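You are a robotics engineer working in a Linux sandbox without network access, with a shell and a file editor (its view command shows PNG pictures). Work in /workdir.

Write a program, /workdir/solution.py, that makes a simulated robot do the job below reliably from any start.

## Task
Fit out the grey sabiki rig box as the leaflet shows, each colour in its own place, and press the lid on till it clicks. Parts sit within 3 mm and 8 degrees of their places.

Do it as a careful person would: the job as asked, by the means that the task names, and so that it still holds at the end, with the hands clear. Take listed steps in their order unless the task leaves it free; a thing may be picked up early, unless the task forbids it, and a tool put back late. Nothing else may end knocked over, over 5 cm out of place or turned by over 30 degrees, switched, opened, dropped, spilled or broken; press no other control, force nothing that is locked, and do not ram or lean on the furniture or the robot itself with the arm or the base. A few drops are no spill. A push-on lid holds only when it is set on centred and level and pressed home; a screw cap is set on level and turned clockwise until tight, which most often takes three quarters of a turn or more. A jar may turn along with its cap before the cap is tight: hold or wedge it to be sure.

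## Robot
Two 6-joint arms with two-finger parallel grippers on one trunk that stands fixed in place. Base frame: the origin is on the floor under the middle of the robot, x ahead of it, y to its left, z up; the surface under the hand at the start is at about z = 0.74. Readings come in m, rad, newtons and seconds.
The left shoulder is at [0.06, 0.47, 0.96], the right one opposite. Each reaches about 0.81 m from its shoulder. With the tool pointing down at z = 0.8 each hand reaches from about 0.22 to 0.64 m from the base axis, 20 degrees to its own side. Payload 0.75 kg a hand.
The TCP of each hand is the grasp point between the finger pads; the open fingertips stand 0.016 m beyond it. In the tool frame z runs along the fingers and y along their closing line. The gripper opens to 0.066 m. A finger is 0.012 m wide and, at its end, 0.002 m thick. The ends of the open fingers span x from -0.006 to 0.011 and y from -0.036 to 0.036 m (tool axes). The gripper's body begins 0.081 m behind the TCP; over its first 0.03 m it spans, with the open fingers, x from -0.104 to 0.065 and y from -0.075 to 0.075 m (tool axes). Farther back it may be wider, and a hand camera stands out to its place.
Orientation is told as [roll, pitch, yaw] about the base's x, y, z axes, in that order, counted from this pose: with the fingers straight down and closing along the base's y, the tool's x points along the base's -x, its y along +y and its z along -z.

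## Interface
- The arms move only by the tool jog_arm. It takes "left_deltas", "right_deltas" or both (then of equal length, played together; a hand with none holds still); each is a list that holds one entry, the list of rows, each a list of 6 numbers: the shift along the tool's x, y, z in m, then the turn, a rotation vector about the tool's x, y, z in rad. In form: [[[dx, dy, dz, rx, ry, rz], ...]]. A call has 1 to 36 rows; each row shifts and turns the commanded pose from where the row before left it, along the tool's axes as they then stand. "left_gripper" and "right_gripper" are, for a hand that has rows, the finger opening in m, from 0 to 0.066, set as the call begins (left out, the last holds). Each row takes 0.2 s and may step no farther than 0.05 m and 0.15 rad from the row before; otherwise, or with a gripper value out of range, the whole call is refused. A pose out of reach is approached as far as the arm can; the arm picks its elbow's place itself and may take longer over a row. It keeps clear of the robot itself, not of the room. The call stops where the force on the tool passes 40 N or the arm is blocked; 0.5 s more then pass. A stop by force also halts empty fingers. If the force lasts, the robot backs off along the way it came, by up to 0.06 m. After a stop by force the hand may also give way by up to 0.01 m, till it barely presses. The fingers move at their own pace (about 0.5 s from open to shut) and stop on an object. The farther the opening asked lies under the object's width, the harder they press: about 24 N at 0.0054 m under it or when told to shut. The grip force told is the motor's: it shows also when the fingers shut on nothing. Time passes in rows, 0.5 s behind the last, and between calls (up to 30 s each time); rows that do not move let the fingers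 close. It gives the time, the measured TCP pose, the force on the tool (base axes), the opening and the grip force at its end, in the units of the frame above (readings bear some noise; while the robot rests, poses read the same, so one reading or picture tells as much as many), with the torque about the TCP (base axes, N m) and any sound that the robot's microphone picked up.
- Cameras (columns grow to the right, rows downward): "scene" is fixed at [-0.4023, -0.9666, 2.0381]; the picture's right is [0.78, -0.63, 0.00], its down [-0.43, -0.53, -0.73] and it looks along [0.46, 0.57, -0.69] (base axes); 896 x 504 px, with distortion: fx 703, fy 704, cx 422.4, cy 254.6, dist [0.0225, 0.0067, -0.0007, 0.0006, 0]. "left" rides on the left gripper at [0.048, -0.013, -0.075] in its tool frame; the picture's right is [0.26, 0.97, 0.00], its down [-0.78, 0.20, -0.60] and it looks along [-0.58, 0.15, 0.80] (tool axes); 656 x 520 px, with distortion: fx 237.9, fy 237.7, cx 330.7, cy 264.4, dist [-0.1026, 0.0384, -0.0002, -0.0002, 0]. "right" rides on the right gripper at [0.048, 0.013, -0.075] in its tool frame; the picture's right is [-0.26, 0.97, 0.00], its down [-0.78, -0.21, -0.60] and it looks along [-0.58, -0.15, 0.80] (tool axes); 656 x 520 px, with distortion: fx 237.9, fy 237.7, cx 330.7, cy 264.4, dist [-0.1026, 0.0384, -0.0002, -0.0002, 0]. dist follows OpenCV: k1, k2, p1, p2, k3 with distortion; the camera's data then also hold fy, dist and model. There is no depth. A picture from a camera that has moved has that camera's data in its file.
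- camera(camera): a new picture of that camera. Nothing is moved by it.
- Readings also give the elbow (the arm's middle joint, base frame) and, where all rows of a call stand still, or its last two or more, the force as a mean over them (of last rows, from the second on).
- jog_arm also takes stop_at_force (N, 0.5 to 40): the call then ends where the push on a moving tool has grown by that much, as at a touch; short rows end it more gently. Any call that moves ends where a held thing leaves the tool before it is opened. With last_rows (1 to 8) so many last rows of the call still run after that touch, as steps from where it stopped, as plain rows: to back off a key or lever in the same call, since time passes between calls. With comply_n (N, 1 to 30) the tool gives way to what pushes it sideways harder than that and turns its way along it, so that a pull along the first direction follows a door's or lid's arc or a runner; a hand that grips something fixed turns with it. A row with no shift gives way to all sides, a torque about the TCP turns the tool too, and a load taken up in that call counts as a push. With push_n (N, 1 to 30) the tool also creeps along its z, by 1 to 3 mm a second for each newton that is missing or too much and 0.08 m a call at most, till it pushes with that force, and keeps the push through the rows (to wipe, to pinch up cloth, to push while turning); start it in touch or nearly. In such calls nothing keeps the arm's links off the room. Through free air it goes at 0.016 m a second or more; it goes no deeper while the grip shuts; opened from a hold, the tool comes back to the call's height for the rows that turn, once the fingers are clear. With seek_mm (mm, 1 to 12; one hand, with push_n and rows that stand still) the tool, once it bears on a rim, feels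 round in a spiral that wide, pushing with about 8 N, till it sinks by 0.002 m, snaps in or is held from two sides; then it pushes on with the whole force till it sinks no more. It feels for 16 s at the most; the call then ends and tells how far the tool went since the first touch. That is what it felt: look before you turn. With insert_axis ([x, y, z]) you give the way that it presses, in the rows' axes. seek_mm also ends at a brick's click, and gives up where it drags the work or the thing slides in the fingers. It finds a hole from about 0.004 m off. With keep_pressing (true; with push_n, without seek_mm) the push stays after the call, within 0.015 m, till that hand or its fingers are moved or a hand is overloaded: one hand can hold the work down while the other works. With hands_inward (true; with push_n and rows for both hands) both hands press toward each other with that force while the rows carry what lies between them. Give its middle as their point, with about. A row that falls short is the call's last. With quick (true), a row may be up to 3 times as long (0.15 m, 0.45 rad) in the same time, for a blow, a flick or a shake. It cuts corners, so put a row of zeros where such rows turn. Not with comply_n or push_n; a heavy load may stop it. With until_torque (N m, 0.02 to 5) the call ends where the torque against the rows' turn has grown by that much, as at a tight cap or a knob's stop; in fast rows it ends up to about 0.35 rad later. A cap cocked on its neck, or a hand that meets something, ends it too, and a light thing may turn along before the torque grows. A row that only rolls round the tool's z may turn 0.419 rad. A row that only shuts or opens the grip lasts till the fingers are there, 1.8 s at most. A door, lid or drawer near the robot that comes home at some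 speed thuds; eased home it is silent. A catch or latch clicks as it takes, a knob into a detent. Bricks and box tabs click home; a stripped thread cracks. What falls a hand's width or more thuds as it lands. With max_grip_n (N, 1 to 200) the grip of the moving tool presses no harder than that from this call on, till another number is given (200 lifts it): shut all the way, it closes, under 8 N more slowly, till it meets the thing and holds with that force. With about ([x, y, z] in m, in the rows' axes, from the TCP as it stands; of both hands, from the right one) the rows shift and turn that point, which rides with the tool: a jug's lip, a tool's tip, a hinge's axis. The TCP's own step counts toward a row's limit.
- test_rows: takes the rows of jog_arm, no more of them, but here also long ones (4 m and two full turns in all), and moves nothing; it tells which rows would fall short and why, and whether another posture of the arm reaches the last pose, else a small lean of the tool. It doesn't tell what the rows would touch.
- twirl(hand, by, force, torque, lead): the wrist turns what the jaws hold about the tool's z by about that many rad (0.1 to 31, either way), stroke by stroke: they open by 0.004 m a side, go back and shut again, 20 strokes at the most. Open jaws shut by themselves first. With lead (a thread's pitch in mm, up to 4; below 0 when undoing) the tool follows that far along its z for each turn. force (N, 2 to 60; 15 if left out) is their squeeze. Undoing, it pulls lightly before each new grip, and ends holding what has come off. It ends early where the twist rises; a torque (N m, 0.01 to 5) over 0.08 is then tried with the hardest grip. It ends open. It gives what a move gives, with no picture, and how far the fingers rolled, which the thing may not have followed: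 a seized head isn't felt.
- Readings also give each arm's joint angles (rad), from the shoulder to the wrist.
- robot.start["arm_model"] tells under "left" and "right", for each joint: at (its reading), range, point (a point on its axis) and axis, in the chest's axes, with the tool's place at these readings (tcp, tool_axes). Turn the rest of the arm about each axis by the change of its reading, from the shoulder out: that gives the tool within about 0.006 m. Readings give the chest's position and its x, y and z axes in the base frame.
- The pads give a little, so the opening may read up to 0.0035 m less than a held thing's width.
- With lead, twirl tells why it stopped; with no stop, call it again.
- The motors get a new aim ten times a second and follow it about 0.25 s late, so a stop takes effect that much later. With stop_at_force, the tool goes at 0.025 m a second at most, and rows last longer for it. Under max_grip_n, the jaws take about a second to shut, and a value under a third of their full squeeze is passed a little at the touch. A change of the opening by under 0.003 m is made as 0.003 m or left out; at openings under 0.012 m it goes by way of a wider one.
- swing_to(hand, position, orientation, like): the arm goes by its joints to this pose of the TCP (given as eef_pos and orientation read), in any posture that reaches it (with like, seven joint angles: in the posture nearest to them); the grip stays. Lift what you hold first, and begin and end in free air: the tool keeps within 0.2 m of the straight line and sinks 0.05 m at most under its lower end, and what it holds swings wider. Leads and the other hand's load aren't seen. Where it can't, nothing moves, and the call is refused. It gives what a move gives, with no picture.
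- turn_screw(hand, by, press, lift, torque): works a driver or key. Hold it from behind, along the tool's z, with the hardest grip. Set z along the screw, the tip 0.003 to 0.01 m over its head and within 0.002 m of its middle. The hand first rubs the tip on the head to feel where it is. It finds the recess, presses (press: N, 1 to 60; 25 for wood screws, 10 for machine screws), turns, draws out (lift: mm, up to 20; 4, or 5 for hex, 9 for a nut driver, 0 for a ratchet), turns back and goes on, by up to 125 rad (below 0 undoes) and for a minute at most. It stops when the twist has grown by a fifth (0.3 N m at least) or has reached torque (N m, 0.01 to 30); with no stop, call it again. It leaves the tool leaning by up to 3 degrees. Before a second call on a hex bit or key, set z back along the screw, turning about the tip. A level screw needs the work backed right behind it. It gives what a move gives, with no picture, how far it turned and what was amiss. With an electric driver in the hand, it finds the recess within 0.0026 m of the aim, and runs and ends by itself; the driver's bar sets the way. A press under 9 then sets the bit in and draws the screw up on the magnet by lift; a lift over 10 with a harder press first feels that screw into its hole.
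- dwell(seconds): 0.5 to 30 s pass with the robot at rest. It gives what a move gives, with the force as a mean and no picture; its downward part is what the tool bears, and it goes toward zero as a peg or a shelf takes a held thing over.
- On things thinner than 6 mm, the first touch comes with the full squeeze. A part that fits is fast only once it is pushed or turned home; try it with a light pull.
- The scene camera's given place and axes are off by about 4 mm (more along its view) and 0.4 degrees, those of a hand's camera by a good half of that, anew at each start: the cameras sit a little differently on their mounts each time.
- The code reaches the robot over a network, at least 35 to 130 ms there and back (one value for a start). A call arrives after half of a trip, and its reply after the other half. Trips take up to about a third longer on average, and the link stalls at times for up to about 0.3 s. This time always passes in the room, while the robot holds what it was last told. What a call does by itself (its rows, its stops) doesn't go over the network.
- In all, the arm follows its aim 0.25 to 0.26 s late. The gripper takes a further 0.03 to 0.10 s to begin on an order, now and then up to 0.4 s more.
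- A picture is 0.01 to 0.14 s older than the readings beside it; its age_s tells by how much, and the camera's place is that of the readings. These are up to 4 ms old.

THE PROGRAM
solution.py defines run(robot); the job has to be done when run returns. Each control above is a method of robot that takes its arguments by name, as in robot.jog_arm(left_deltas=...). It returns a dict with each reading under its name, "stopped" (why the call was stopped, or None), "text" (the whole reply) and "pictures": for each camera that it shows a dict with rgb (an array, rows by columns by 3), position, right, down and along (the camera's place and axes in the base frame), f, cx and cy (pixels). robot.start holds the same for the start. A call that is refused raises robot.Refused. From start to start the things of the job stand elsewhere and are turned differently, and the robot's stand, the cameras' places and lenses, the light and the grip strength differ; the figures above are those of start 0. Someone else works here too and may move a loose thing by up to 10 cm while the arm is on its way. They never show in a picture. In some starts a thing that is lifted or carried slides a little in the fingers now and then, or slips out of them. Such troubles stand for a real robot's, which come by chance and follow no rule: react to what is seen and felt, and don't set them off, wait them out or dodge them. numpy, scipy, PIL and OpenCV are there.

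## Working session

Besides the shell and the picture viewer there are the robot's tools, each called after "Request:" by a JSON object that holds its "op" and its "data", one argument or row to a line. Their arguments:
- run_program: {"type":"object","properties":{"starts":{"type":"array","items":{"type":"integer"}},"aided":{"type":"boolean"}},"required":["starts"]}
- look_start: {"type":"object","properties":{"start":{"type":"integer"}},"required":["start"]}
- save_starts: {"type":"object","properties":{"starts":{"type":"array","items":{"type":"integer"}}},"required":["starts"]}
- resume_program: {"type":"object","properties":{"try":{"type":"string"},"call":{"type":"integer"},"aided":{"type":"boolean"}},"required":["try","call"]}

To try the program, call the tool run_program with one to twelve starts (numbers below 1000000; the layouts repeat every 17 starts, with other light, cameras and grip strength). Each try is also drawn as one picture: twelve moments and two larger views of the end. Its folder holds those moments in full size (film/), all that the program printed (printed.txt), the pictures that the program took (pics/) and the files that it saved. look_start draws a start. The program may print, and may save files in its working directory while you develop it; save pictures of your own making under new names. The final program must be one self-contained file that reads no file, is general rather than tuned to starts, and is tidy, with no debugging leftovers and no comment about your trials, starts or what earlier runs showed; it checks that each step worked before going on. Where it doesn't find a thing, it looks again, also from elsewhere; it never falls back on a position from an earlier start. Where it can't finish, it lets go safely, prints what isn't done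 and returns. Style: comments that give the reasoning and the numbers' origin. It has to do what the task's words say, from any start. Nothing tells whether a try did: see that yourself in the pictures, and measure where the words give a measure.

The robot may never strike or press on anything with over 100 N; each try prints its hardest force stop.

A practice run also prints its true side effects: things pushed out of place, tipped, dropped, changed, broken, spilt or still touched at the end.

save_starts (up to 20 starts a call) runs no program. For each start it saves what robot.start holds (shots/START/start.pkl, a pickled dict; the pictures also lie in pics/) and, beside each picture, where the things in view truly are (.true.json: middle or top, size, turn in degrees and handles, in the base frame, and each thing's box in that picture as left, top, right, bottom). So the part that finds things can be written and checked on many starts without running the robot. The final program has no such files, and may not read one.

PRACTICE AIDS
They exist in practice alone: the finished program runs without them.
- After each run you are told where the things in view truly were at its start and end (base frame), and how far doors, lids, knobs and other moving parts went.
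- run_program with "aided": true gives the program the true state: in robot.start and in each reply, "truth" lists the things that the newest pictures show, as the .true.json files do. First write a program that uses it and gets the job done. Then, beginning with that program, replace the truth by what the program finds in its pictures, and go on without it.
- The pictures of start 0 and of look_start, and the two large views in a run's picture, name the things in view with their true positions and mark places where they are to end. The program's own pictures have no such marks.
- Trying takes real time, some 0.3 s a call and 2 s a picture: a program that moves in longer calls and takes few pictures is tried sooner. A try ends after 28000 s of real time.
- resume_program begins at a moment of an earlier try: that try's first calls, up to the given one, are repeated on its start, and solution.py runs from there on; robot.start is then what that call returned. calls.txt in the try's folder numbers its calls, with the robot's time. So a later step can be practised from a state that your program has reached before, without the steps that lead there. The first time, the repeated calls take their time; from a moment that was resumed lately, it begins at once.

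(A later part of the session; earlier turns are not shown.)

```bash
cd /workdir; ls tmp | head -80; ls runs/009_start13 runs/009_start13/pics; cat tmp/v.py; cat tmp/z.py; sed -n 60,200p runs/009_start13/log.txt | cut -c1-200
```

```text
a.png
a.py
b.png
ba.pkl
ba.py
c.png
c1.png
c2.png
crops.py
explib.py
fake
found.pkl
m_left0.png
m_left1.png
m_left2.png
m_right0.png
m_right1.png
m_right2.png
m_scene0.png
m_scene1.png
m_scene2.png
mont.py
o16.txt
p1.py
p2.py
p3.py
p4.py
plan.txt
reg_005_start13.pkl
reg_005_start16.pkl
s13
s16
scene_poses.pkl
survey.py
t1.py
t2.py
t3.py
t4.py
t5.py
t6.py
t7.py
tab.py
v.py
z.py
runs/009_start13:
calls.txt
film
film.png
log.txt
pics
printed.txt
rec.pkl
solution.py

runs/009_start13/pics:
000_left.json
000_left.png
000_right.json
000_right.png
000_scene.json
000_scene.png
005_right.json
005_right.png
007_right.json
007_right.png
009_left.json
009_left.png
011_left.json
011_left.png
014_left.json
014_left.png
016_left.json
016_left.png
020_right.json
020_right.png
023_right.json
023_right.png
025_right.json
025_right.png
028_right.json
028_right.png
030_right.json
030_right.png
035_left.json
035_left.png
043_left.json
043_left.png
048_left.json
048_left.png
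052_left.json
052_left.png
059_left.json
059_left.png
066_left.json
066_left.png
073_left.json
073_left.png
080_left.json
080_left.png
087_left.json
087_left.png
096_left.json
096_left.png
098_left.json
098_left.png
101_left.json
101_left.png
104_left.json
104_left.png
108_left.json
108_left.png
114_left.json
114_left.png
121_left.json
121_left.png
128_left.json
128_left.png
134_left.json
134_left.png
141_left.json
141_left.png
148_left.json
148_left.png
150_left.json
150_left.png
152_left.json
152_left.png
156_left.json
156_left.png
159_left.json
159_left.png
161_left.json
161_left.png
166_left.json
166_left.png
168_left.json
168_left.png
176_left.json
176_left.png
182_left.json
182_left.png
189_left.json
189_left.png
195_left.json
195_left.png
202_left.json
202_left.png
208_left.json
208_left.png
211_left.json
211_left.png
213_left.json
213_left.png
import sys,cv2,numpy as np
# usage: v.py out scale cols files...
out,sc,cols=sys.argv[1],float(sys.argv[2]),int(sys.argv[3])
ims=[]
for f in sys.argv[4:]:
    crop=None
    if '@' in f: f,c=f.split('@');crop=list(map(int,c.split(',')))
    im=cv2.imread(f)
    if crop: im=im[crop[1]:crop[3],crop[0]:crop[2]]
    im=cv2.resize(im,None,fx=sc,fy=sc,interpolation=cv2.INTER_CUBIC if sc>1 else cv2.INTER_AREA)
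    cv2.putText(im,f.split('/')[-1][:-4],(5,18),0,0.55,(0,255,255),1,cv2.LINE_AA)
    ims.append(im)
h=max(i.shape[0] for i in ims);w=max(i.shape[1] for i in ims)
ims=[cv2.copyMakeBorder(i,0,h-i.shape[0],0,w-i.shape[1],0) for i in ims]
while len(ims)%cols: ims.append(np.zeros_like(ims[0]))
cv2.imwrite(out,np.vstack([np.hstack(ims[i:i+cols]) for i in range(0,len(ims),cols)]))
import sys,cv2,numpy as np
# zoom with grid: z.py file x0 y0 x1 y1 scale gamma
f=sys.argv[1];x0,y0,x1,y1=map(int,sys.argv[2:6]);sc=int(sys.argv[6]);g=float(sys.argv[7]) if len(sys.argv)>7 else 1
im=cv2.imread(f)[y0:y1,x0:x1].astype(np.float32)/255
im=cv2.resize(im,None,fx=sc,fy=sc,interpolation=cv2.INTER_CUBIC).clip(0,1)
im=(im**g*255).astype(np.uint8)
st=20 if sc<6 else 10
for x in range((x0+st-1)//st*st,x1,st):
    X=int((x-x0+.5)*sc);cv2.line(im,(X,0),(X,8),(0,255,255));cv2.putText(im,str(x),(X-12,20),0,0.4,(0,255,255),1)
    for y in range((y0+st-1)//st*st,y1,st): cv2.circle(im,(X,int((y-y0+.5)*sc)),1,(0,255,255),-1)
for y in range((y0+st-1)//st*st,y1,st):
    Y=int((y-y0+.5)*sc);cv2.putText(im,str(y),(0,Y+4),0,0.4,(0,255,255),1)
cv2.imwrite(sys.argv[8] if len(sys.argv)>8 else 'tmp/a.png',im)
  21   39.6    look r score 0.76 news (-0.8 1.6 2.6 | 0.3 0.0 0.3)
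  22   43.1   travel r [  5. -42. 199.] z [ 0.64  0.   -0.77] q [ 0.96  0.73  0.95 -0.65  1.19  1.1 ] off (-0.2 0.8 -0.7 | -0.2 -0.0 -0.1) gap 66.0
  23   43.1    look r score 0.85 news (3.7 0.2 3.5 | -0.1 -0.0 -0.1)
  24   45.9   travel r [-136.  -12.  225.] z [ 0.26  0.   -0.97] q [ 1.09  0.65  0.85 -0.26  1.59  1.05] off (-0.4 -0.0 5.6 | 0.1 -0.3 0.1) gap 66.0
  25   45.9    look r score 0.73 news (0.1 -0.6 0.2 | -0.1 -0.0 -0.0)
  25   45.9  pick sinker rack ('left', np.int64(0), np.float64(29.8)) cost 0.03
  26   49.5   travel r [-183. -331.  242.] z [ 0.06  0.06 -1.  ] q [ 0.53 -0.27  2.06  0.    1.34  0.53] off (-3.1 -2.9 2.0 | 0.5 -0.9 -0.4) gap 66.0
  27   55.4   travel l [-140.   71.   74.] z [ 0.  0. -1.] q [ 0.98  0.61  1.48 -0.07  1.08 -0.56] off (-3.0 2.3 -8.0 | 0.8 0.7 0.2) gap 43.7
  28   55.4    look l score 0.72 news (-3.0 2.5 -3.7 | 0.5 0.1 0.1)
  28   55.4    see sinker rack True 0.88/357 0.88/357 moved (-0.2 -0.4 -0.4 | 0.2 0.3 -0.0) at [-140.2   74.6   14.6]
  29   88.5     shift l at [-139.4   71.5   49.5] off (0.7 0.8 -0.9 | 0.3 -0.1 0.3) lag [ 2  7 13 -6  8 10] F [-2.0, 2.9, 1.4] 
  30   90.1     shift l at [-141.3   69.3   51.2] off (-1.2 -1.3 0.9 | 0.4 0.1 0.1) lag [-2 17 10 -5  2  5] F [0.6, 1.0, 0.3] 
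  31   91.5     shift l at [-139.3   72.4   49. ] off (0.8 1.8 -1.4 | 0.4 0.1 0.1) lag [ 1 26 -2 -4  5  6] F [1.2, -3.7, -0.9] 
  32   92.7     shift l at [-140.5   70.8   48.4] off (-0.4 0.1 -1.9 | 0.1 -0.1 0.1) lag [-4 21 -1 -4  5  0] F [1.2, -1.5, 0.2] 
  33   94.0     shift l at [-139.8   69.8   50.7] off (0.3 -0.9 0.4 | 0.2 -0.1 -0.0) lag [ 3 17 12 -5 -3  7] F [-1.5, 2.2, -1.0] 
  34   94.0    look l score 0.69 news (0.8 0.3 0.3 | 0.0 0.0 0.1)
  34   94.0    see sinker rack True 0.80/356 0.80/356 moved (-0.2 -0.1 -0.2 | -0.2 0.8 -0.0) at [-140.4   74.5   14.4]
  35   97.1     shift l at [-140.1   72.2   34.9] off (-0.1 1.5 -1.0 | 0.2 0.3 0.0) lag [ 0  8 -5 -2  9  3] F [0.1, -0.6, 2.0] T
  36   98.4     shift l at [-139.9   71.4   35.5] off (0.1 0.7 -0.4 | 0.5 0.6 0.1) lag [-6  7 12 -1  1 -1] F [-1.8, 2.8, -0.7] 
  37  100.3     fingers l 0.0 -> 29.3 N 33.3 {'max_grip_n': 200}
  38  100.3    look l score 0.68 news (0.3 0.1 -0.3 | -0.0 -0.0 -0.0)
  38  100.3    see sinker rack True 0.73/327 moved (-1.1 -0.5 0.3 | -0.2 1.1 -0.2) at [-141.5   74.    14.7]
  39  103.6     shift l at [-141.3   70.9   54.3] off (-0.5 -0.0 1.1 | -0.3 -0.1 0.0) lag [-4 35 18 -1 -6 -1] F [0.0, -0.1, -3.3] T
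  39  103.6  berth (array([-31.5,  58. ,  17. ]), np.True_)
  40  108.0   travel l [-29.  55.  76.] z [ 0.    0.01 -1.  ] q [ 0.83  0.92  0.87 -0.08  1.37 -0.71] off (-0.7 1.6 -3.0 | 0.2 0.3 -0.2) gap 29.3
  41  108.0    look l score 0.78 news (0.4 0.6 1.3 | -0.0 0.1 0.1)
  41  108.0    load True 0.79/327 0.79/327 moved(tool) (0.3 -0.1 -0.5 | 0.2 0.4 0.1) at [-29.8  60.6  54.3]
  42  110.8     shift l at [-31.2  54.5  58.7] off (-2.0 -0.2 -2.9 | 0.7 0.5 0.1) lag [-3  9  2  0  4 -6] F [0.9, -0.6, 0.9] 
  43  112.1     shift l at [-29.2  55.5  59.9] off (0.1 0.8 -1.6 | -0.0 0.1 0.1) lag [ 1 43  5  0  1  0] F [4.5, -4.2, -2.5] 
  44  113.5     shift l at [-28.2  54.5  63.4] off (1.1 -0.2 1.9 | -0.2 -0.0 0.1) lag [-6 33 15  0 -3 -7] F [0.2, 0.5, -1.6] 
  45  114.7     shift l at [-29.   53.7  63.4] off (0.3 -1.0 1.8 | -0.2 -0.1 -0.1) lag [-5 41 -5  0  6 -9] F [5.0, -4.9, -1.6] 
  46  116.3     shift l at [-30.6  55.4  59.9] off (-1.3 0.7 -1.7 | 0.0 0.2 0.1) lag [-5  7  6  3  1 -8] F [-0.9, 1.8, 0.1] 
  47  116.3    look l score 0.70 news (-0.8 -0.1 -0.7 | 0.1 0.1 0.1)
  47  116.3    load True 0.80/327 0.80/327 moved(tool) (0.1 -0.1 -0.1 | 0.2 0.0 0.0) at [-31.5  58.7  39.3]
  48  118.6     shift l at [-27.7  55.1  63.3] off (1.6 0.5 1.9 | 0.4 0.6 0.1) lag [-2  7 15  2 -1 -2] F [-4.2, 4.2, -1.0] 
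  49  119.9     shift l at [-32.7  53.1  59. ] off (-3.4 -1.6 -2.5 | -0.0 0.2 0.0) lag [-3 41  7  6  1 -3] F [5.2, -5.7, -1.6] 
  50  121.2     shift l at [-27.1  56.2  62.2] off (2.2 1.5 0.7 | -0.2 0.1 0.3) lag [-2 30 22  5 -7  3] F [-0.4, 1.1, -1.4] 
  51  122.8     shift l at [-32.7  54.   59.3] off (-3.5 -0.6 -2.2 | 0.5 0.0 -0.3) lag [  0   6  14  -1 -10   0] F [-0.8, 1.6, 0.7] 
  52  124.2     shift l at [-26.   55.9  62.6] off (3.2 1.3 1.1 | -0.1 -0.0 -0.1) lag [-1 10 18 -1 -2 -3] F [-3.2, 4.1, -0.1] 
  53  124.2    look l score 0.71 news (0.1 0.3 -0.3 | 0.1 0.1 0.1)
  53  124.2    load True 0.81/326 0.81/326 moved(tool) (0.0 -0.0 -0.0 | -0.1 0.2 -0.0) at [-26.   59.6  42.3]
  54  126.5     shift l at [-31.1  52.4  61.8] off (-1.9 -2.3 0.4 | 0.3 0.0 -0.2) lag [-2 30  3  0 -4 -5] F [3.8, -2.4, -1.3] 
  55  127.8     shift l at [-28.6  55.5  61.3] off (0.6 0.8 -0.2 | 0.4 0.1 0.1) lag [ 2 30  4 -1 -3  3] F [2.0, -3.4, -1.7] 
  56  129.4     shift l at [-30.9  53.9  61.3] off (-1.7 -0.8 -0.2 | 0.5 0.2 -0.2) lag [-1 26  9  0 -2 -5] F [0.3, 1.1, -1.6] 
  57  130.7     shift l at [-28.1  55.   62.7] off (1.1 0.3 1.3 | 0.3 0.0 0.1) lag [ 3 15 18 -1 -3  3] F [-3.3, 4.0, -0.3] 
  58  132.0     shift l at [-30.2  53.   62.7] off (-0.9 -1.6 1.3 | 0.3 0.0 -0.2) lag [-1 31 -1  0 -1 -4] F [2.4, -3.1, -1.4] 
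  59  132.0    look l score 0.74 news (0.5 0.3 0.6 | 0.0 -0.1 0.1)
  59  132.0    load True 0.81/327 0.81/327 moved(tool) (-0.0 0.0 0.1 | 0.1 -0.0 -0.0) at [-29.7  56.8  43.3]
  60  134.3     shift l at [-27.5  56.3  63.2] off (1.8 1.6 1.7 | 0.4 0.1 0.2) lag [ 1 30  1 -1  0  3] F [2.9, -3.5, -0.6] 
  61  135.6     shift l at [-28.9  53.7  62.6] off (0.3 -1.0 1.1 | 0.2 -0.1 0.1) lag [-4 23 -3  0  5 -5] F [2.1, -2.3, -0.5] 
  62  137.5     shift l at [-29.2  54.   62. ] off (0.1 -0.7 0.5 | 0.2 -0.1 0.1) lag [-3 25 -4  0  5 -4] F [2.2, -1.5, -1.0] 
  63  138.7     shift l at [-29.8  56.   60. ] off (-0.5 1.3 -1.5 | 0.6 0.1 0.0) lag [ 2 29  2 -2  2  1] F [2.7, -3.1, -1.7] 
  64  140.0     shift l at [-28.6  53.9  63.2] off (0.7 -0.8 1.7 | 0.2 -0.2 -0.0) lag [-4 14 13 -2 -2 -6] F [-3.0, 3.1, 0.2] 
  65  140.0    look l score 0.73 news (-0.4 -0.6 -0.3 | -0.0 0.1 0.0)
  65  140.0    load True 0.81/327 0.81/327 moved(tool) (0.0 0.0 -0.0 | -0.1 0.0 -0.0) at [-28.9  56.7  42.9]
  66  142.4     shift l at [-29.4  54.4  62.5] off (-0.1 -0.3 1.0 | 0.4 -0.1 0.0) lag [ 3 35 -4 -2 -1  1] F [3.8, -4.6, -1.4] 
  67  143.7     shift l at [-29.7  54.7  61.9] off (-0.5 0.1 0.4 | 0.5 0.0 0.0) lag [ 3 35 -2 -3 -2  2] F [2.7, -2.8, -1.4] 
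  68  145.4     shift l at [-29.1  55.   62.2] off (0.1 0.3 0.7 | 0.4 -0.1 0.1) lag [-1 24 -2 -2  7 -3] F [-0.1, -1.8, -1.3] 
  69  146.7     shift l at [-29.7  54.8  61. ] off (-0.5 0.1 -0.5 | 0.5 -0.0 0.0) lag [-3 23  8 -2 -1 -5] F [-1.2, 2.4, -1.7] 
  70  149.2     shift l at [-28.7  53.7  63.1] off (0.5 -1.0 1.6 | 0.3 -0.2 0.0) lag [-3 16 11 -2 -1 -5] F [-3.8, 5.0, -0.8] 
  71  149.2    look l score 0.73 news (0.1 -0.0 0.2 | -0.0 0.0 0.1)
  71  149.2    load True 0.81/326 0.81/326 moved(tool) (0.0 -0.0 -0.0 | -0.0 0.0 0.0) at [-28.7  57.1  43.3]
  71  149.2   lined up True part off (2.8 -0.9 26.3 | 0.3 -0.2 0.1)
  72  151.8     shift l at [-30.   55.1  55. ] off (-0.8 0.5 -0.5 | 0.2 -0.4 0.0) lag [-1 18  0 -2  3 -6] F [1.8, -2.5, 0.0] T
  72  151.8    slide (2.2 0.0 18.5 | 0.0 0.0 0.0) True part off (1.5 0.5 18.0 | 0.2 -0.4 0.0)
  73  153.8     shift l at [-33.5  55.5  52.7] off (-0.2 0.8 -0.8 | 0.6 0.0 0.1) lag [-5 37 -3 -2 -2 -7] F [5.0, -5.1, -1.8] T
  73  153.8    slide (-1.8 0.0 16.5 | 0.0 0.0 0.0) True part off (-2.0 1.0 15.7 | 0.6 0.0 0.1)
  74  155.2     shift l at [-33.1  54.9  45.3] off (0.1 0.2 -1.7 | 0.0 0.0 0.1) lag [ 3 12 -5 -2  4  2] F [0.6, -2.4, 1.6] T
  74  155.2    slide (-1.8 0.0 10.0 | 0.0 0.0 0.0) True part off (-1.7 0.2 8.3 | 0.0 0.0 0.1)
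  75  156.7     shift l at [-31.5  54.8  41.5] off (-0.1 0.2 0.0 | 0.4 0.4 0.1) lag [ 3  8 13 -3 -2  4] F [-3.4, 4.6, 0.6] T
  75  156.7    slide (0.0 0.0 4.5 | 0.0 0.0 0.0) True part off (-0.2 0.3 4.5 | 0.4 0.4 0.1)
  76  158.2     fingers l 43.8 -> 44.2 N 0.1 {}
  77  160.1     shift l at [-30.3  55.9  63.4] off (-0.1 -0.1 0.6 | -0.0 -0.0 -0.2) lag [ 0 42 13 -3 -3 -1] F [1.6, -1.2, -1.2] T
  78  160.1    look l score 0.69 news (0.6 -0.4 0.8 | -0.0 0.0 -0.0)
  78  160.1    see sinker rack True 0.85/353 0.85/353 moved (-0.1 -0.2 2.5 | 0.6 1.2 -0.2) at [-31.6  57.8  19.5]
  78  160.1 == FIT sinker rack True (-0.1 -0.2 2.5 | 0.6 1.2 -0.2)
  78  160.1  pick 16 mm sinker ('left', np.int64(670), np.float64(16.0)) cost 0.05
  79  166.6   travel l [-153.  268.   86.] z [ 0.09 -0.09 -0.99] q [ 0.64  0.1   2.25 -0.04  0.67 -0.14] off (-0.6 1.8 0.3 | -0.2 -0.3 0.2) gap 30.3
  80  166.6    look l score 0.72 news (0.0 -0.0 0.5 | 0.0 -0.0 -0.2)
  80  166.6    see 16 mm sinker True 0.81/89 0.82/89 moved (0.0 0.1 -0.1 | -0.1 -0.0 -0.1) at [-155.   270.1   24.4]
  81  169.1     shift l at [-153.7  268.    63.6] off (-0.4 -0.4 1.0 | -0.0 -0.5 0.6) lag [-4 -1  3 -1 -1 -2] F [0.4, -1.0, 1.7] 
  82  169.1    look l score 0.72 news (-0.4 0.1 -0.1 | 0.0 0.0 -0.0)
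  82  169.1    see 16 mm sinker True 0.69/104 0.70/104 moved (0.1 -0.0 -0.2 | -0.1 0.1 0.2) at [-154.9  270.1   24.3]
  83  172.1     shift l at [-152.9  268.2   44.6] off (0.3 -0.2 0.4 | 0.5 -0.4 0.5) lag [-3  2 -2  1  8 -3] F [-0.3, -0.1, 1.6] T
  84  173.6     fingers l 0.0 -> 14.9 N 33.6 {'max_grip_n': 200}
  85  173.6    look l score 0.70 news (0.2 -0.4 0.2 | 0.0 -0.1 -0.1)
  85  173.6    see 16 mm sinker True 0.57/72 moved (-0.2 -0.1 -0.2 | 0.3 0.3 0.3) at [-155.   269.9   24.1]
  86  176.2     shift l at [-150.9  266.2   66.7] off (2.3 -1.7 4.3 | -0.4 -0.4 -0.0) lag [-3 26 14  1 -4 -5] F [-0.5, -0.6, -4.8] T
  86  176.2  berth (array([-31.4,  26.2,  30.6]), np.True_)
  87  181.7   travel l [-29.  24.  92.] z [ 0.08 -0.09 -0.99] q [ 0.87  0.89  0.88 -0.07  1.27  0.1 ] off (-1.8 1.4 -4.6 | 0.4 0.5 -0.1) gap 14.9
  88  181.7    look l score 0.66 news (-1.2 -0.6 -0.9 | 0.1 0.0 -0.3)
  88  181.7    load True 0.52/103 0.53/104 moved(tool) (-0.9 -0.1 -0.3 | -0.2 1.6 0.1) at [-34.   26.6  67.1]
  88  181.7    see sinker rack True 0.77/297 moved (-0.3 0.2 -0.3 | -0.5 -0.4 -0.2) at [-31.8  58.   19.2]
  89  184.5     shift l at [-30.5  26.8  76.2] off (0.2 1.0 -1.9 | 0.4 0.1 0.2) lag [ 3 42 -1 -6  5  7] F [4.9, -6.3, -1.1] 
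  90  185.7     shift l at [-32.   25.8  77.3] off (-1.3 -0.0 -0.9 | 0.5 0.3 0.2) lag [-3 32 20 -4 -4  2] F [-0.9, 1.3, -2.0] 
  91  187.0     shift l at [-29.2  25.3  79.8] off (1.5 -0.5 1.7 | 0.2 -0.1 0.3) lag [ 3 22 15 -6  3 10] F [-1.3, 2.4, -1.5] 
  92  188.2     shift l at [-31.8  25.7  77.3] off (-1.1 -0.2 -0.9 | 0.5 0.2 0.2) lag [-2 41  0 -4  6  2] F [3.9, -5.3, -1.2] 
  93  189.6     shift l at [-29.   26.8  79.4] off (1.7 1.0 1.3 | 0.3 0.0 0.3) lag [ 1 24 17 -6  0  8] F [-1.8, 1.8, -1.5] 
  94  189.6    look l score 0.65 news (-0.1 -0.3 -0.8 | 0.1 -0.0 -0.1)
  94  189.6    load True 0.48/105 0.49/104 moved(tool) (-0.1 -0.0 0.2 | -0.4 0.1 0.1) at [-30.2  27.2  58.5]
  94  189.6    see sinker rack True 0.78/315 moved (0.1 -0.0 -0.3 | -0.3 -0.4 -0.3) at [-31.7  58.   18.9]
  95  191.7     shift l at [-32.3  24.3  78.2] off (-1.4 -2.0 -0.0 | 1.0 0.2 -0.5) lag [-2 37  1 -4  4  2] F [3.2, -4.9, -2.1] 
  96  193.5     shift l at [-30.5  26.6  77.5] off (0.5 0.4 -0.7 | 1.1 0.3 -0.4) lag [ 3 41  2 -6  2 10] F [4.1, -5.4, -1.1] 
  97  194.8     shift l at [-31.2  25.6  78.7] off (-0.2 -0.6 0.5 | 1.1 0.3 -0.5) lag [-3 27 18 -4 -2  1] F [-1.1, 1.6, -2.3] 
  98  196.0     shift l at [-31.5  25.1  78.2] off (-0.5 -1.2 -0.0 | 1.0 0.2 -0.5) lag [-2 36  0 -4  5  2] F [4.4, -4.2, -1.5] 
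  99  197.3     shift l at [-30.2  26.3  77.6] off (0.7 0.1 -0.6 | 1.0 0.2 -0.4) lag [ 2 37  2 -5  4  9] F [3.0, -4.3, -1.6] 
 100  197.3    look l score 0.66 news (0.0 -0.1 0.6 | 0.0 -0.0 -0.1)
 100  197.3    load True 0.48/105 0.48/104 moved(tool) (-0.1 0.0 0.1 | -0.2 0.1 0.1) at [-31.3  26.9  58.1]
 100  197.3    see sinker rack True 0.79/307 moved (0.1 0.0 -0.1 | -0.2 -0.3 -0.1) at [-31.6  58.1  18.8]
 101  199.4     shift l at [-31.3  27.3  76.8] off (-0.2 0.7 -1.4 | 0.3 0.3 -0.3) lag [ 1 45 -4 -4 12  2] F [5.6, -4.7, -1.7] 
 102  200.7     shift l at [-32.1  25.8  78.3] off (-1.0 -0.7 0.0 | 0.1 0.3 -0.4) lag [-4 33 17 -1  1 -5] F [-0.3, 1.1, -3.1] 
 103  201.9     shift l at [-30.4  26.6  78.9] off (0.7 0.0 0.7 | 0.0 0.2 -0.2) lag [ 0 36  2 -2 12  2] F [0.9, -1.1, -1.2] 
 104  203.8     shift l at [-31.9  25.7  80. ] off (-0.8 -0.9 1.8 | 0.1 0.3 -0.3) lag [-4 38  9 -1  4 -4] F [0.1, -0.9, -1.2] 
 105  205.1     shift l at [-30.4  25.7  78.2] off (0.7 -0.8 0.0 | -0.1 -0.2 0.2) lag [ 3 46 -4 -3 10  1] F [3.6, -4.9, -2.1] 
 106  205.1    look l score 0.66 news (0.7 -0.1 0.3 | -0.0 -0.1 0.0)
 106  205.1    load True 0.56/104 0.56/104 moved(tool) (-0.0 0.0 0.2 | 0.2 -0.1 -0.0) at [-30.6  25.7  58.1]
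 106  205.1    see sinker rack True 0.80/321 moved (0.0 -0.1 -0.0 | 0.1 -0.2 0.0) at [-31.6  58.   18.8]
 107  207.3     shift l at [-31.4  25.5  79.3] off (-0.1 -0.8 0.9 | -0.3 0.1 0.5) lag [-3 41 14 -3 -1  0] F [1.2, -1.3, -2.8] 
 108  208.6     shift l at [-33.1  27.5  75.6] off (-1.9 1.2 -2.8 | 0.1 0.3 -0.4) lag [-3 10  8  2 -5 -4] F [0.9, -0.5, 4.4] 
 109  209.8     shift l at [-32.4  25.4  79.2] off (-1.2 -0.9 0.8 | -0.1 0.1 -0.2) lag [-1  9 22  4 -2 -9] F [-2.8, 3.8, 0.0] 
 110  211.1     shift l at [-29.1  26.9  80.5] off (2.2 0.6 2.1 | -0.2 -0.0 0.1) lag [-1  7 20  2 -1 -3] F [-3.5, 3.5, -1.3] 
 111  212.3     shift l at [-32.1  24.7  77.9] off (-0.8 -1.6 -0.5 | -0.0 0.1 -0.0) lag [-4  8 18  3  2 -9] F [-4.2, 4.8, -0.3] 
 112  212.3    look l score 0.67 news (-0.4 -0.5 -0.4 | 0.0 0.0 -0.0)
 112  212.3    load True 0.51/106 0.54/106 moved(tool) (0.3 0.1 -0.1 | 0.0 -0.2 0.0) at [-33.4  24.8  57.1]
 112  212.3    see sinker rack True 0.81/310 moved (-0.0 0.0 -0.1 | -0.0 -0.1 -0.1) at [-31.6  58.   18.7]
 113  214.3     shift l at [-29.3  25.6  80.4] off (2.0 -0.4 2.1 | -0.2 -0.0 0.1) lag [ 0 14 15  0 -1 -3] F [-1.9, 2.7, 0.4] 
 114  215.7     shift l at [-33.2  26.6  76.6] off (-2.0 0.6 -1.8 | 0.3 0.5 0.1) lag [-4 34  5  2  0 -8] F [3.9, -4.4, -2.0] 
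 115  216.9     shift l at [-29.7  26.   79.8] off (1.6 0.0 1.4 | -0.1 0.0 0.1) lag [ 1 14 19  0 -3 -3] F [-2.5, 2.5, -1.3] 
 116  218.2     shift l at [-32.3  25.5  78.2] off (-1.1 -0.5 -0.2 | 0.1 0.3 0.1) lag [-4 32  3  2  0 -8] F [2.9, -3.6, 0.1] 
 117  219.4     shift l at [-30.2  26.6  78.3] off (1.1 0.6 -0.1 | -0.0 0.1 0.2) lag [ 1 24  2  0  5 -1] F [1.4, -1.9, -0.6] 
 118  219.4    look l score 0.66 news (-0.0 0.3 -0.2 | 0.1 0.0 -0.0)
 118  219.4    load True 0.50/106 0.50/107 moved(tool) (0.2 0.0 -0.2 | 0.4 -0.6 -0.1) at [-31.4  27.7  57.9]
 118  219.4    see sinker rack True 0.82/311 moved (0.0 0.0 -0.1 | -0.1 -0.1 0.0) at [-31.6  58.   18.6]
 118  219.4   lined up True part off (0.8 1.1 27.5 | -0.6 0.2 0.2)
 119  221.8     shift l at [-30.3  24.   72.9] off (0.7 -1.6 2.2 | -0.8 -0.1 0.1) lag [-4  6 18  1  2 -9] F [-2.8, 3.8, 0.1] T
 120  223.2     shift l at [-30.4  25.9  68.3] off (0.7 0.3 0.2 | -0.8 -0.1 0.2) lag [ 1 21  2  0  4 -4] F [2.3, -3.0, 0.0] T
 120  223.2    slide (0.0 0.0 20.0 | 0.0 0.0 0.0) True part off (0.7 -0.0 17.6 | -0.8 -0.1 0.2)
 121  225.5     shift l at [-30.1  24.   53.6] off (0.9 -1.6 1.5 | -0.7 0.0 0.2) lag [ -5   9  15   2   5 -10] F [-3.3, 3.4, 0.1] T
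 121  225.5    slide (0.0 0.0 1.5 | 0.0 0.0 0.0) True part off (0.9 -1.8 3.0 | -0.7 0.0 0.2)
 122  227.6     fingers l 30.0 -> 29.8 N 0.0 {}
 123  229.8     shift l at [-29.6  23.1  80.9] off (-0.0 -0.6 2.0 | -0.2 -0.3 0.2) lag [-4 37 24 -1 -8 -3] F [0.9, 0.1, -2.3] T
```

View /workdir/start0/pics/000_scene.png

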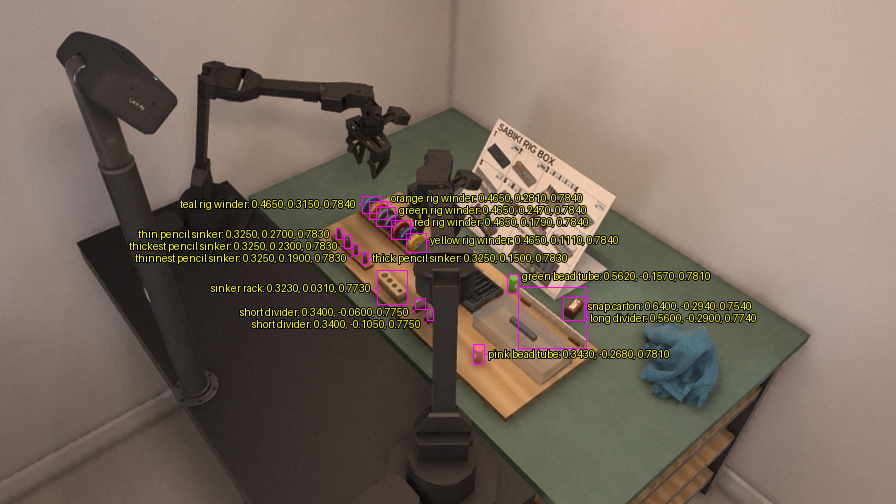

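```bash
cd /workdir; sed -n 200,400p runs/009_start13/log.txt | grep -v "shift" | cut -c1-170 | head -40; for s in 2; do echo ==== $s; grep -v "    shift\|first\|^[a-z]" runs/009_start$s/log.txt | sed -n '/pick/,$p' | grep -v "   look" | cut -c1-160 | head -70; done
```

```text
 124  229.8    look l score 0.69 news (0.2 0.1 0.5 | -0.1 -0.0 0.1)
 124  229.8    see 16 mm sinker True 0.58/87 0.58/84 moved (1.2 -2.1 1.6 | 0.7 0.1 -0.0) at [-31.   24.5  32. ]
 124  229.8  pick 16 mm sinker ('left', np.int64(670), np.float64(16.0)) cost 0.04
 125  233.0   travel l [-29.  23.  93.] z [ 0.1  -0.09 -0.99] q [ 0.87  0.87  0.89 -0.09  1.25  0.12] off (-0.0 -1.2 1.8 | -0.2 -0.3 -0.1) gap 29.8
 126  233.0    look l score 0.69 news (-0.3 0.3 -0.1 | 0.0 0.0 -0.0)
 126  233.0    see 16 mm sinker True 0.69/81 0.74/82 moved (-0.2 -0.0 0.1 | -0.6 0.2 -0.1) at [-31.1  24.5  32.1]
 128  235.7    look l score 0.70 news (0.2 1.1 -0.9 | 0.1 0.1 0.1)
 128  235.7    see 16 mm sinker True 0.49/95 0.49/97 moved (0.3 -0.3 0.2 | -0.5 -0.2 0.0) at [-30.8  24.3  32.3]
 130  239.9     fingers l 0.0 -> 14.9 N 32.8 {'max_grip_n': 200}
 131  239.9    look l score 0.67 news (0.1 0.2 0.4 | -0.2 0.0 -0.0)
 131  239.9    see 16 mm sinker True 0.46/62 moved (0.2 0.1 -0.0 | -0.1 -0.9 0.0) at [-30.7  24.3  32.2]
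 132  242.4  berth (array([-32.2,  26.6,  30.4]), np.True_)
 133  244.6   travel l [-31.  25.  92.] z [ 0.09 -0.09 -0.99] q [ 0.86  0.87  0.91 -0.07  1.25  0.1 ] off (1.5 2.5 -1.6 | 0.2 0.3 0.6) gap 14.9
 134  244.6    look l score 0.68 news (-0.1 -0.1 0.3 | -0.1 -0.0 -0.0)
 134  244.6    load True 0.43/105 0.55/86 moved(tool) (-1.8 -0.0 1.6 | -0.9 6.3 0.2) at [-29.5  27.6  69.2]
 134  244.6    see sinker rack True 0.82/314 moved (-0.3 -0.9 -0.0 | 0.1 0.0 0.8) at [-31.9  57.1  18.6]
 134  244.6   lined up False part off (2.5 1.9 38.9 | 5.2 4.0 -0.3)
 134  244.6  berth (array([-32.2,  26.6,  30.4]), np.True_)
 135  247.5   travel l [-34.  29.  93.] z [ 0.15 -0.18 -0.97] q [ 0.87  0.76  1.12 -0.06  1.03  0.09] off (-0.7 -1.4 -1.0 | -0.1 0.0 -0.3) gap 14.9
 136  247.5    look l score 0.71 news (0.8 0.7 0.6 | -0.0 -0.1 0.0)
 136  247.5    load True 0.44/93 0.44/89 moved(tool) (-0.0 -0.0 0.1 | -0.2 0.2 0.1) at [-32.   25.9  71.4]
 136  247.5    see sinker rack True 0.82/322 moved (-0.0 -0.0 -0.0 | 0.2 0.1 -0.0) at [-31.9  57.1  18.6]
 140  252.6    look l score 0.71 news (-0.5 0.1 -1.3 | 0.0 0.1 0.0)
 140  252.6    load True 0.51/100 0.53/96 moved(tool) (0.3 0.3 -0.1 | -0.1 1.6 -0.1) at [-33.1  27.5  56.5]
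 140  252.6    see sinker rack True 0.79/295 moved (-0.0 0.1 0.0 | -0.1 0.1 -0.2) at [-31.9  57.2  18.6]
 142  254.9    look l score 0.71 news (-0.3 0.0 -0.8 | 0.0 0.1 -0.1)
 142  254.9    load True 0.45/99 0.46/98 moved(tool) (0.0 0.1 0.2 | -0.3 0.1 0.0) at [-32.5  27.   57. ]
 142  254.9    see sinker rack True 0.79/296 moved (-0.0 -0.0 0.1 | -0.1 0.0 -0.0) at [-31.9  57.2  18.7]
 142  254.9   lined up True part off (-0.2 0.3 26.5 | 0.7 -0.2 -0.3)
 143  257.4    slide (0.0 0.0 20.0 | 0.0 0.0 0.0) True part off (0.5 -0.2 20.9 | 0.7 -0.2 -0.2)
 146  263.8    slide (0.0 0.0 1.5 | 0.0 0.0 0.0) False part off (1.9 -1.8 3.7 | 0.2 -1.2 -0.1)
 147  266.1  berth (array([-32.2,  26.6,  30.4]), np.True_)
 148  268.4   travel l [-34.  29.  93.] z [ 0.16 -0.21 -0.96] q [ 0.86  0.73  1.17 -0.06  0.97  0.08] off (-0.2 0.3 0.0 | 0.4 -0.2 -0.1) gap 14.9
 149  268.4    look l score 0.71 news (0.3 -0.4 0.4 | -0.0 -0.0 -0.0)
 149  268.4    load True 0.45/87 0.48/86 moved(tool) (-0.0 -0.2 -0.4 | -0.2 3.5 0.2) at [-32.2  26.6  72.7]
 149  268.4    see sinker rack True 0.82/320 moved (0.1 0.2 0.1 | 0.2 0.0 0.4) at [-31.9  57.4  18.8]
 155  276.1    look l score 0.69 news (0.5 -0.3 -0.3 | 0.1 -0.0 -0.1)
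 155  276.1    load True 0.53/91 0.55/51 moved(tool) (0.1 0.1 -0.1 | -0.1 0.4 -0.0) at [-30.5  27.2  57.7]
 155  276.1    see sinker rack True 0.80/317 moved (0.1 0.1 -0.0 | 0.0 -0.0 -0.1) at [-31.8  57.5  18.7]
 161  283.9    look l score 0.69 news (-0.4 -0.4 -0.5 | 0.1 0.1 -0.1)
==== 2
  25   44.9  pick short divider ('left', np.int64(94), np.float64(3.0)) cost 0.12
  26   49.0   travel r [-181. -339.  242.] z [-0.01  0.02 -1.  ] q [ 0.53 -0.26  2.04 -0.01  1.35  0.54] off (-0.7 -0.9 3.7 | 0.1 -1.0 -0.1) gap 65.3
  27   52.8   travel l [-138.  -20.   79.] z [ 0.13  0.   -0.99] q [ 1.08  0.81  1.09 -0.1   1.16  1.08] off (0.4 1.8 -10.2 | 0.8 0.5 -0.0) gap 17.0
  28   52.8    see short divider True 0.61/73 0.63/71 moved (0.1 -0.2 -0.0 | -0.7 -0.3 0.3) at [-139.9  -20.2   17. ]
  30   54.6    see short divider True 0.48/85 0.48/83 moved (-0.2 0.2 -0.0 | 0.1 0.0 0.8) at [-140.1  -20.    16.9]
  32   57.5     fingers l 0.0 -> 1.9 N 28.8 {'max_grip_n': 200}
  33   57.5    see short divider True 0.72/34 moved (0.3 0.3 0.0 | -0.5 -0.3 -0.5) at [-139.8  -19.7   16.9]
  34   60.1  berth (array([-31.5,   6. ,  19. ]), np.True_)
  35   93.5   travel l [-28.   6.  91.] z [ 0.13  0.   -0.99] q [ 0.89  0.97  0.73 -0.08  1.34  0.87] off (2.3 3.9 -4.4 | 0.4 0.2 0.3) gap 1.9
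  36   93.5    load True 0.87/49 0.87/48 moved(tool) (-0.1 -0.1 0.1 | 0.1 -0.2 -0.2) at [-27.7  10.9  62.9]
  42  102.1    load True 0.87/49 0.87/49 moved(tool) (0.0 0.0 0.0 | 0.0 0.1 -0.1) at [-29.6   4.4  56.9]
  48  109.8    load True 0.87/50 0.87/50 moved(tool) (0.0 -0.0 0.0 | -0.0 0.2 0.2) at [-31.4   6.6  52.3]
  54  117.6    load True 0.89/50 0.89/50 moved(tool) (-0.0 0.0 0.0 | 0.1 -0.1 -0.1) at [-29.3   6.3  53.9]
  60  124.9    load True 0.87/49 0.87/48 moved(tool) (-0.0 0.0 0.0 | -0.1 -0.2 -0.1) at [-30.8   4.3  54.7]
  66  132.7    load True 0.88/49 0.86/49 moved(tool) (0.0 0.0 0.0 | 0.0 0.0 -0.0) at [-29.8   4.8  52.9]
  72  140.6    load True 0.88/48 0.86/48 moved(tool) (-0.1 -0.0 0.0 | 0.1 -0.2 0.1) at [-30.9   7.1  40.2]
  76  145.9    load True 0.88/48 0.86/49 moved(tool) (0.1 0.0 0.0 | 0.0 0.0 -0.1) at [-29.5   5.7  44.4]
  82  153.6    load True 0.87/49 0.88/48 moved(tool) (-0.0 -0.0 -0.0 | 0.0 0.2 0.2) at [-31.9   7.3  40.9]
  84  155.6    load True 0.88/49 0.88/49 moved(tool) (0.0 0.0 0.0 | -0.1 0.1 -0.0) at [-30.5   6.3  43.7]
  84  155.6   lined up True part off (1.0 0.3 24.7 | 0.3 0.2 -0.1)
  86  160.1    slide (1.3 0.0 18.5 | 0.0 0.0 0.0) True part off (1.4 1.1 13.2 | -0.0 -0.0 -0.0)
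  87  161.6    slide (-1.8 0.0 16.5 | 0.0 0.0 0.0) True part off (-0.1 2.1 16.9 | 0.1 -0.1 0.2)
  88  163.3    slide (-1.8 0.0 10.0 | 0.0 0.0 0.0) True part off (-0.7 0.6 9.1 | -0.5 -0.5 -0.0)
  91  168.6    slide (-1.8 0.0 4.0 | 0.0 0.0 0.0) False part off (0.8 -0.7 6.3 | -0.7 -0.7 0.0)
  92  170.7  berth (array([-31.5,   6. ,  19. ]), np.True_)
  93  172.6   travel l [-28.   6.  91.] z [ 0.13  0.   -0.99] q [ 0.9   0.96  0.71 -0.09  1.35  0.88] off (0.3 -0.4 2.9 | -0.2 -0.3 0.2) gap 1.9
  94  172.6    load True 0.84/49 0.82/48 moved(tool) (-0.0 -0.0 0.0 | -0.0 -0.1 -0.1) at [-29.4   5.3  71. ]
  98  178.2    load True 0.88/49 0.88/50 moved(tool) (-0.0 0.0 0.0 | 0.1 0.1 -0.0) at [-30.5   5.6  54. ]
 104  185.7    load True 0.88/49 0.88/49 moved(tool) (-0.0 0.0 0.0 | 0.0 -0.0 -0.0) at [-30.5   5.7  44.3]
 104  185.7   lined up True part off (1.0 -0.3 25.3 | 0.9 0.6 -0.1)
 105  188.6    slide (1.3 0.0 18.5 | 0.0 0.0 0.0) True part off (2.7 1.5 18.8 | 0.7 0.4 -0.1)
 106  190.1    slide (-1.8 0.0 16.5 | 0.0 0.0 0.0) True part off (0.8 4.4 15.2 | 1.3 0.7 0.3)
 107  191.8    slide (-1.8 0.0 10.0 | 0.0 0.0 0.0) True part off (-0.7 0.5 9.6 | -0.1 -0.0 0.1)
 108  193.3    slide (-1.8 0.0 4.0 | 0.0 0.0 0.0) True part off (-0.6 0.8 2.6 | -0.1 -0.2 0.2)
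 111  198.5    slide (0.0 0.0 -0.5 | 0.0 0.0 0.0) False part off (1.0 -1.1 1.6 | -0.3 -0.3 -0.0)
 112  200.8  berth (array([-31.5,   6. ,  19. ]), np.True_)
 113  202.7   travel l [-29.   6.  91.] z [ 0.12  0.   -0.99] q [ 0.9   0.97  0.72 -0.09  1.34  0.87] off (-0.5 1.0 -4.9 | 0.3 0.1 -0.2) gap 1.9
 114  202.7    load True 0.86/48 0.87/48 moved(tool) (-0.1 0.2 0.0 | -0.9 0.3 -0.1) at [-30.4   6.7  63.5]
 120  210.7    load True 0.88/48 0.88/49 moved(tool) (0.1 -0.0 0.0 | -0.0 0.1 -0.1) at [-30.3   5.5  55.3]
 126  218.0    load True 0.86/47 0.86/46 moved(tool) (-0.2 0.1 0.0 | -0.2 -0.3 -0.0) at [-31.2   9.   39.3]
 132  225.8    load True 0.88/47 0.86/48 moved(tool) (0.0 -0.1 0.0 | 0.3 -0.1 -0.0) at [-31.    7.7  39.7]
 138  232.8    load True 0.88/48 0.89/48 moved(tool) (0.1 0.0 0.0 | -0.0 0.2 -0.0) at [-29.6   7.3  41. ]
 144  240.6    load True 0.89/48 0.89/48 moved(tool) (-0.1 0.0 0.0 | -0.0 -0.2 0.1) at [-31.1   7.5  39.5]
 150  248.4    load True 0.86/48 0.86/48 moved(tool) (0.1 -0.0 0.0 | -0.0 0.1 -0.1) at [-29.2   6.7  44.5]
 150  248.4   lined up True part off (2.3 0.7 25.5 | 0.1 0.1 -0.1)
 151  250.9    slide (1.3 0.0 18.5 | 0.0 0.0 0.0) True part off (1.4 -1.3 17.4 | 0.3 0.2 -0.1)
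 152  252.4    slide (-1.8 0.0 16.5 | 0.0 0.0 0.0) True part off (-0.1 2.6 15.2 | 1.1 0.7 0.2)
 153  253.9    slide (-1.8 0.0 10.0 | 0.0 0.0 0.0) True part off (0.2 1.0 11.2 | 0.6 0.3 0.1)
 154  255.6    slide (-1.8 0.0 4.0 | 0.0 0.0 0.0) True part off (-0.2 1.0 3.4 | -0.2 -0.2 0.2)
 156  258.7    slide (0.0 0.0 -0.5 | 0.0 0.0 0.0) True part off (0.7 -1.3 1.2 | -1.0 -0.5 -0.1)
 157  260.4     fingers l 17.0 -> 17.0 N 0.1 {}
 159  262.6    see short divider True 0.87/82 0.87/77 moved (0.9 1.2 0.6 | -2.7 -0.9 -0.0) at [-30.6   7.2  19.6]
 159  262.6 == FIT short divider True (0.9 1.2 0.6 | -2.7 -0.9 -0.0)
 159  262.6  pick short divider ('right', np.int64(0), np.float64(3.0)) cost 0.04
 160  268.0   travel l [-178.  325.  240.] z [-0.02  0.03 -1.  ] q [ 0.53 -0.27  2.04 -0.    1.36  0.53] off (-1.6 0.7 6.5 | -0.4 -1.0 0.0) gap 17.0
 161  271.8   travel r [-136.  -65.   78.] z [ 0.  0. -1.] q [ 0.98  0.68  1.35 -0.02  1.13  0.98] off (-1.8 -4.8 -9.8 | -0.8 0.6 0.1) gap 17.3
 162  271.8    see short divider True 0.78/48 0.78/48 moved (0.1 0.3 -0.0 | 0.1 -0.1 -0.5) at [-139.9  -64.7   17. ]
 169  282.5    see short divider True 0.65/68 0.66/68 moved (0.1 0.0 -0.1 | 0.0 0.1 -0.1) at [-139.8  -64.6   16.9]
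 172  290.0     fingers r 0.0 -> 1.9 N 29.1 {'max_grip_n': 200}
 173  290.0    see short divider True 0.65/26 moved (0.1 -0.1 -0.0 | -0.0 0.0 0.8) at [-139.6  -64.8   16.9]
 174  293.5  berth (array([-31.5, -71. ,  19. ]), np.True_)
 175  297.9   travel r [-27. -71.  92.] z [-0.  0. -1.] q [ 0.81  0.9   0.84 -0.02  1.41  0.82] off (1.0 -3.1 -3.0 | -0.3 0.3 -0.3) gap 1.9
 176  297.9    load True 0.80/44 0.80/44 moved(tool) (0.2 0.0 0.0 | -0.1 0.5 -0.0) at [-29.9 -74.   64.8]
 182  307.8    load True 0.81/44 0.81/43 moved(tool) (0.1 0.0 0.0 | -0.2 0.1 -0.0) at [-30.  -71.8  52.5]
 185  312.3    load True 0.83/44 0.83/44 moved(tool) (-0.0 -0.1 -0.0 | 0.1 0.0 0.1) at [-30.1 -71.   53.4]
 187  315.4    load True 0.83/44 0.83/44 moved(tool) (-0.0 -0.0 -0.0 | 0.1 0.1 0.1) at [-30.2 -71.   43.6]
 187  315.4   lined up True part off (1.3 0.0 24.6 | -0.0 0.0 0.2)
 188  318.5    slide (1.3 0.0 18.5 | 0.0 0.0 0.0) True part off (-0.1 -2.0 15.5 | -0.2 0.1 0.2)
 189  320.1    slide (-1.8 0.0 16.5 | 0.0 0.0 0.0) True part off (-1.3 -1.7 15.8 | -0.3 0.2 -0.1)
 190  321.9    slide (-1.8 0.0 10.0 | 0.0 0.0 0.0) True part off (-1.1 -0.8 9.7 | 0.2 -0.2 -0.3)
```

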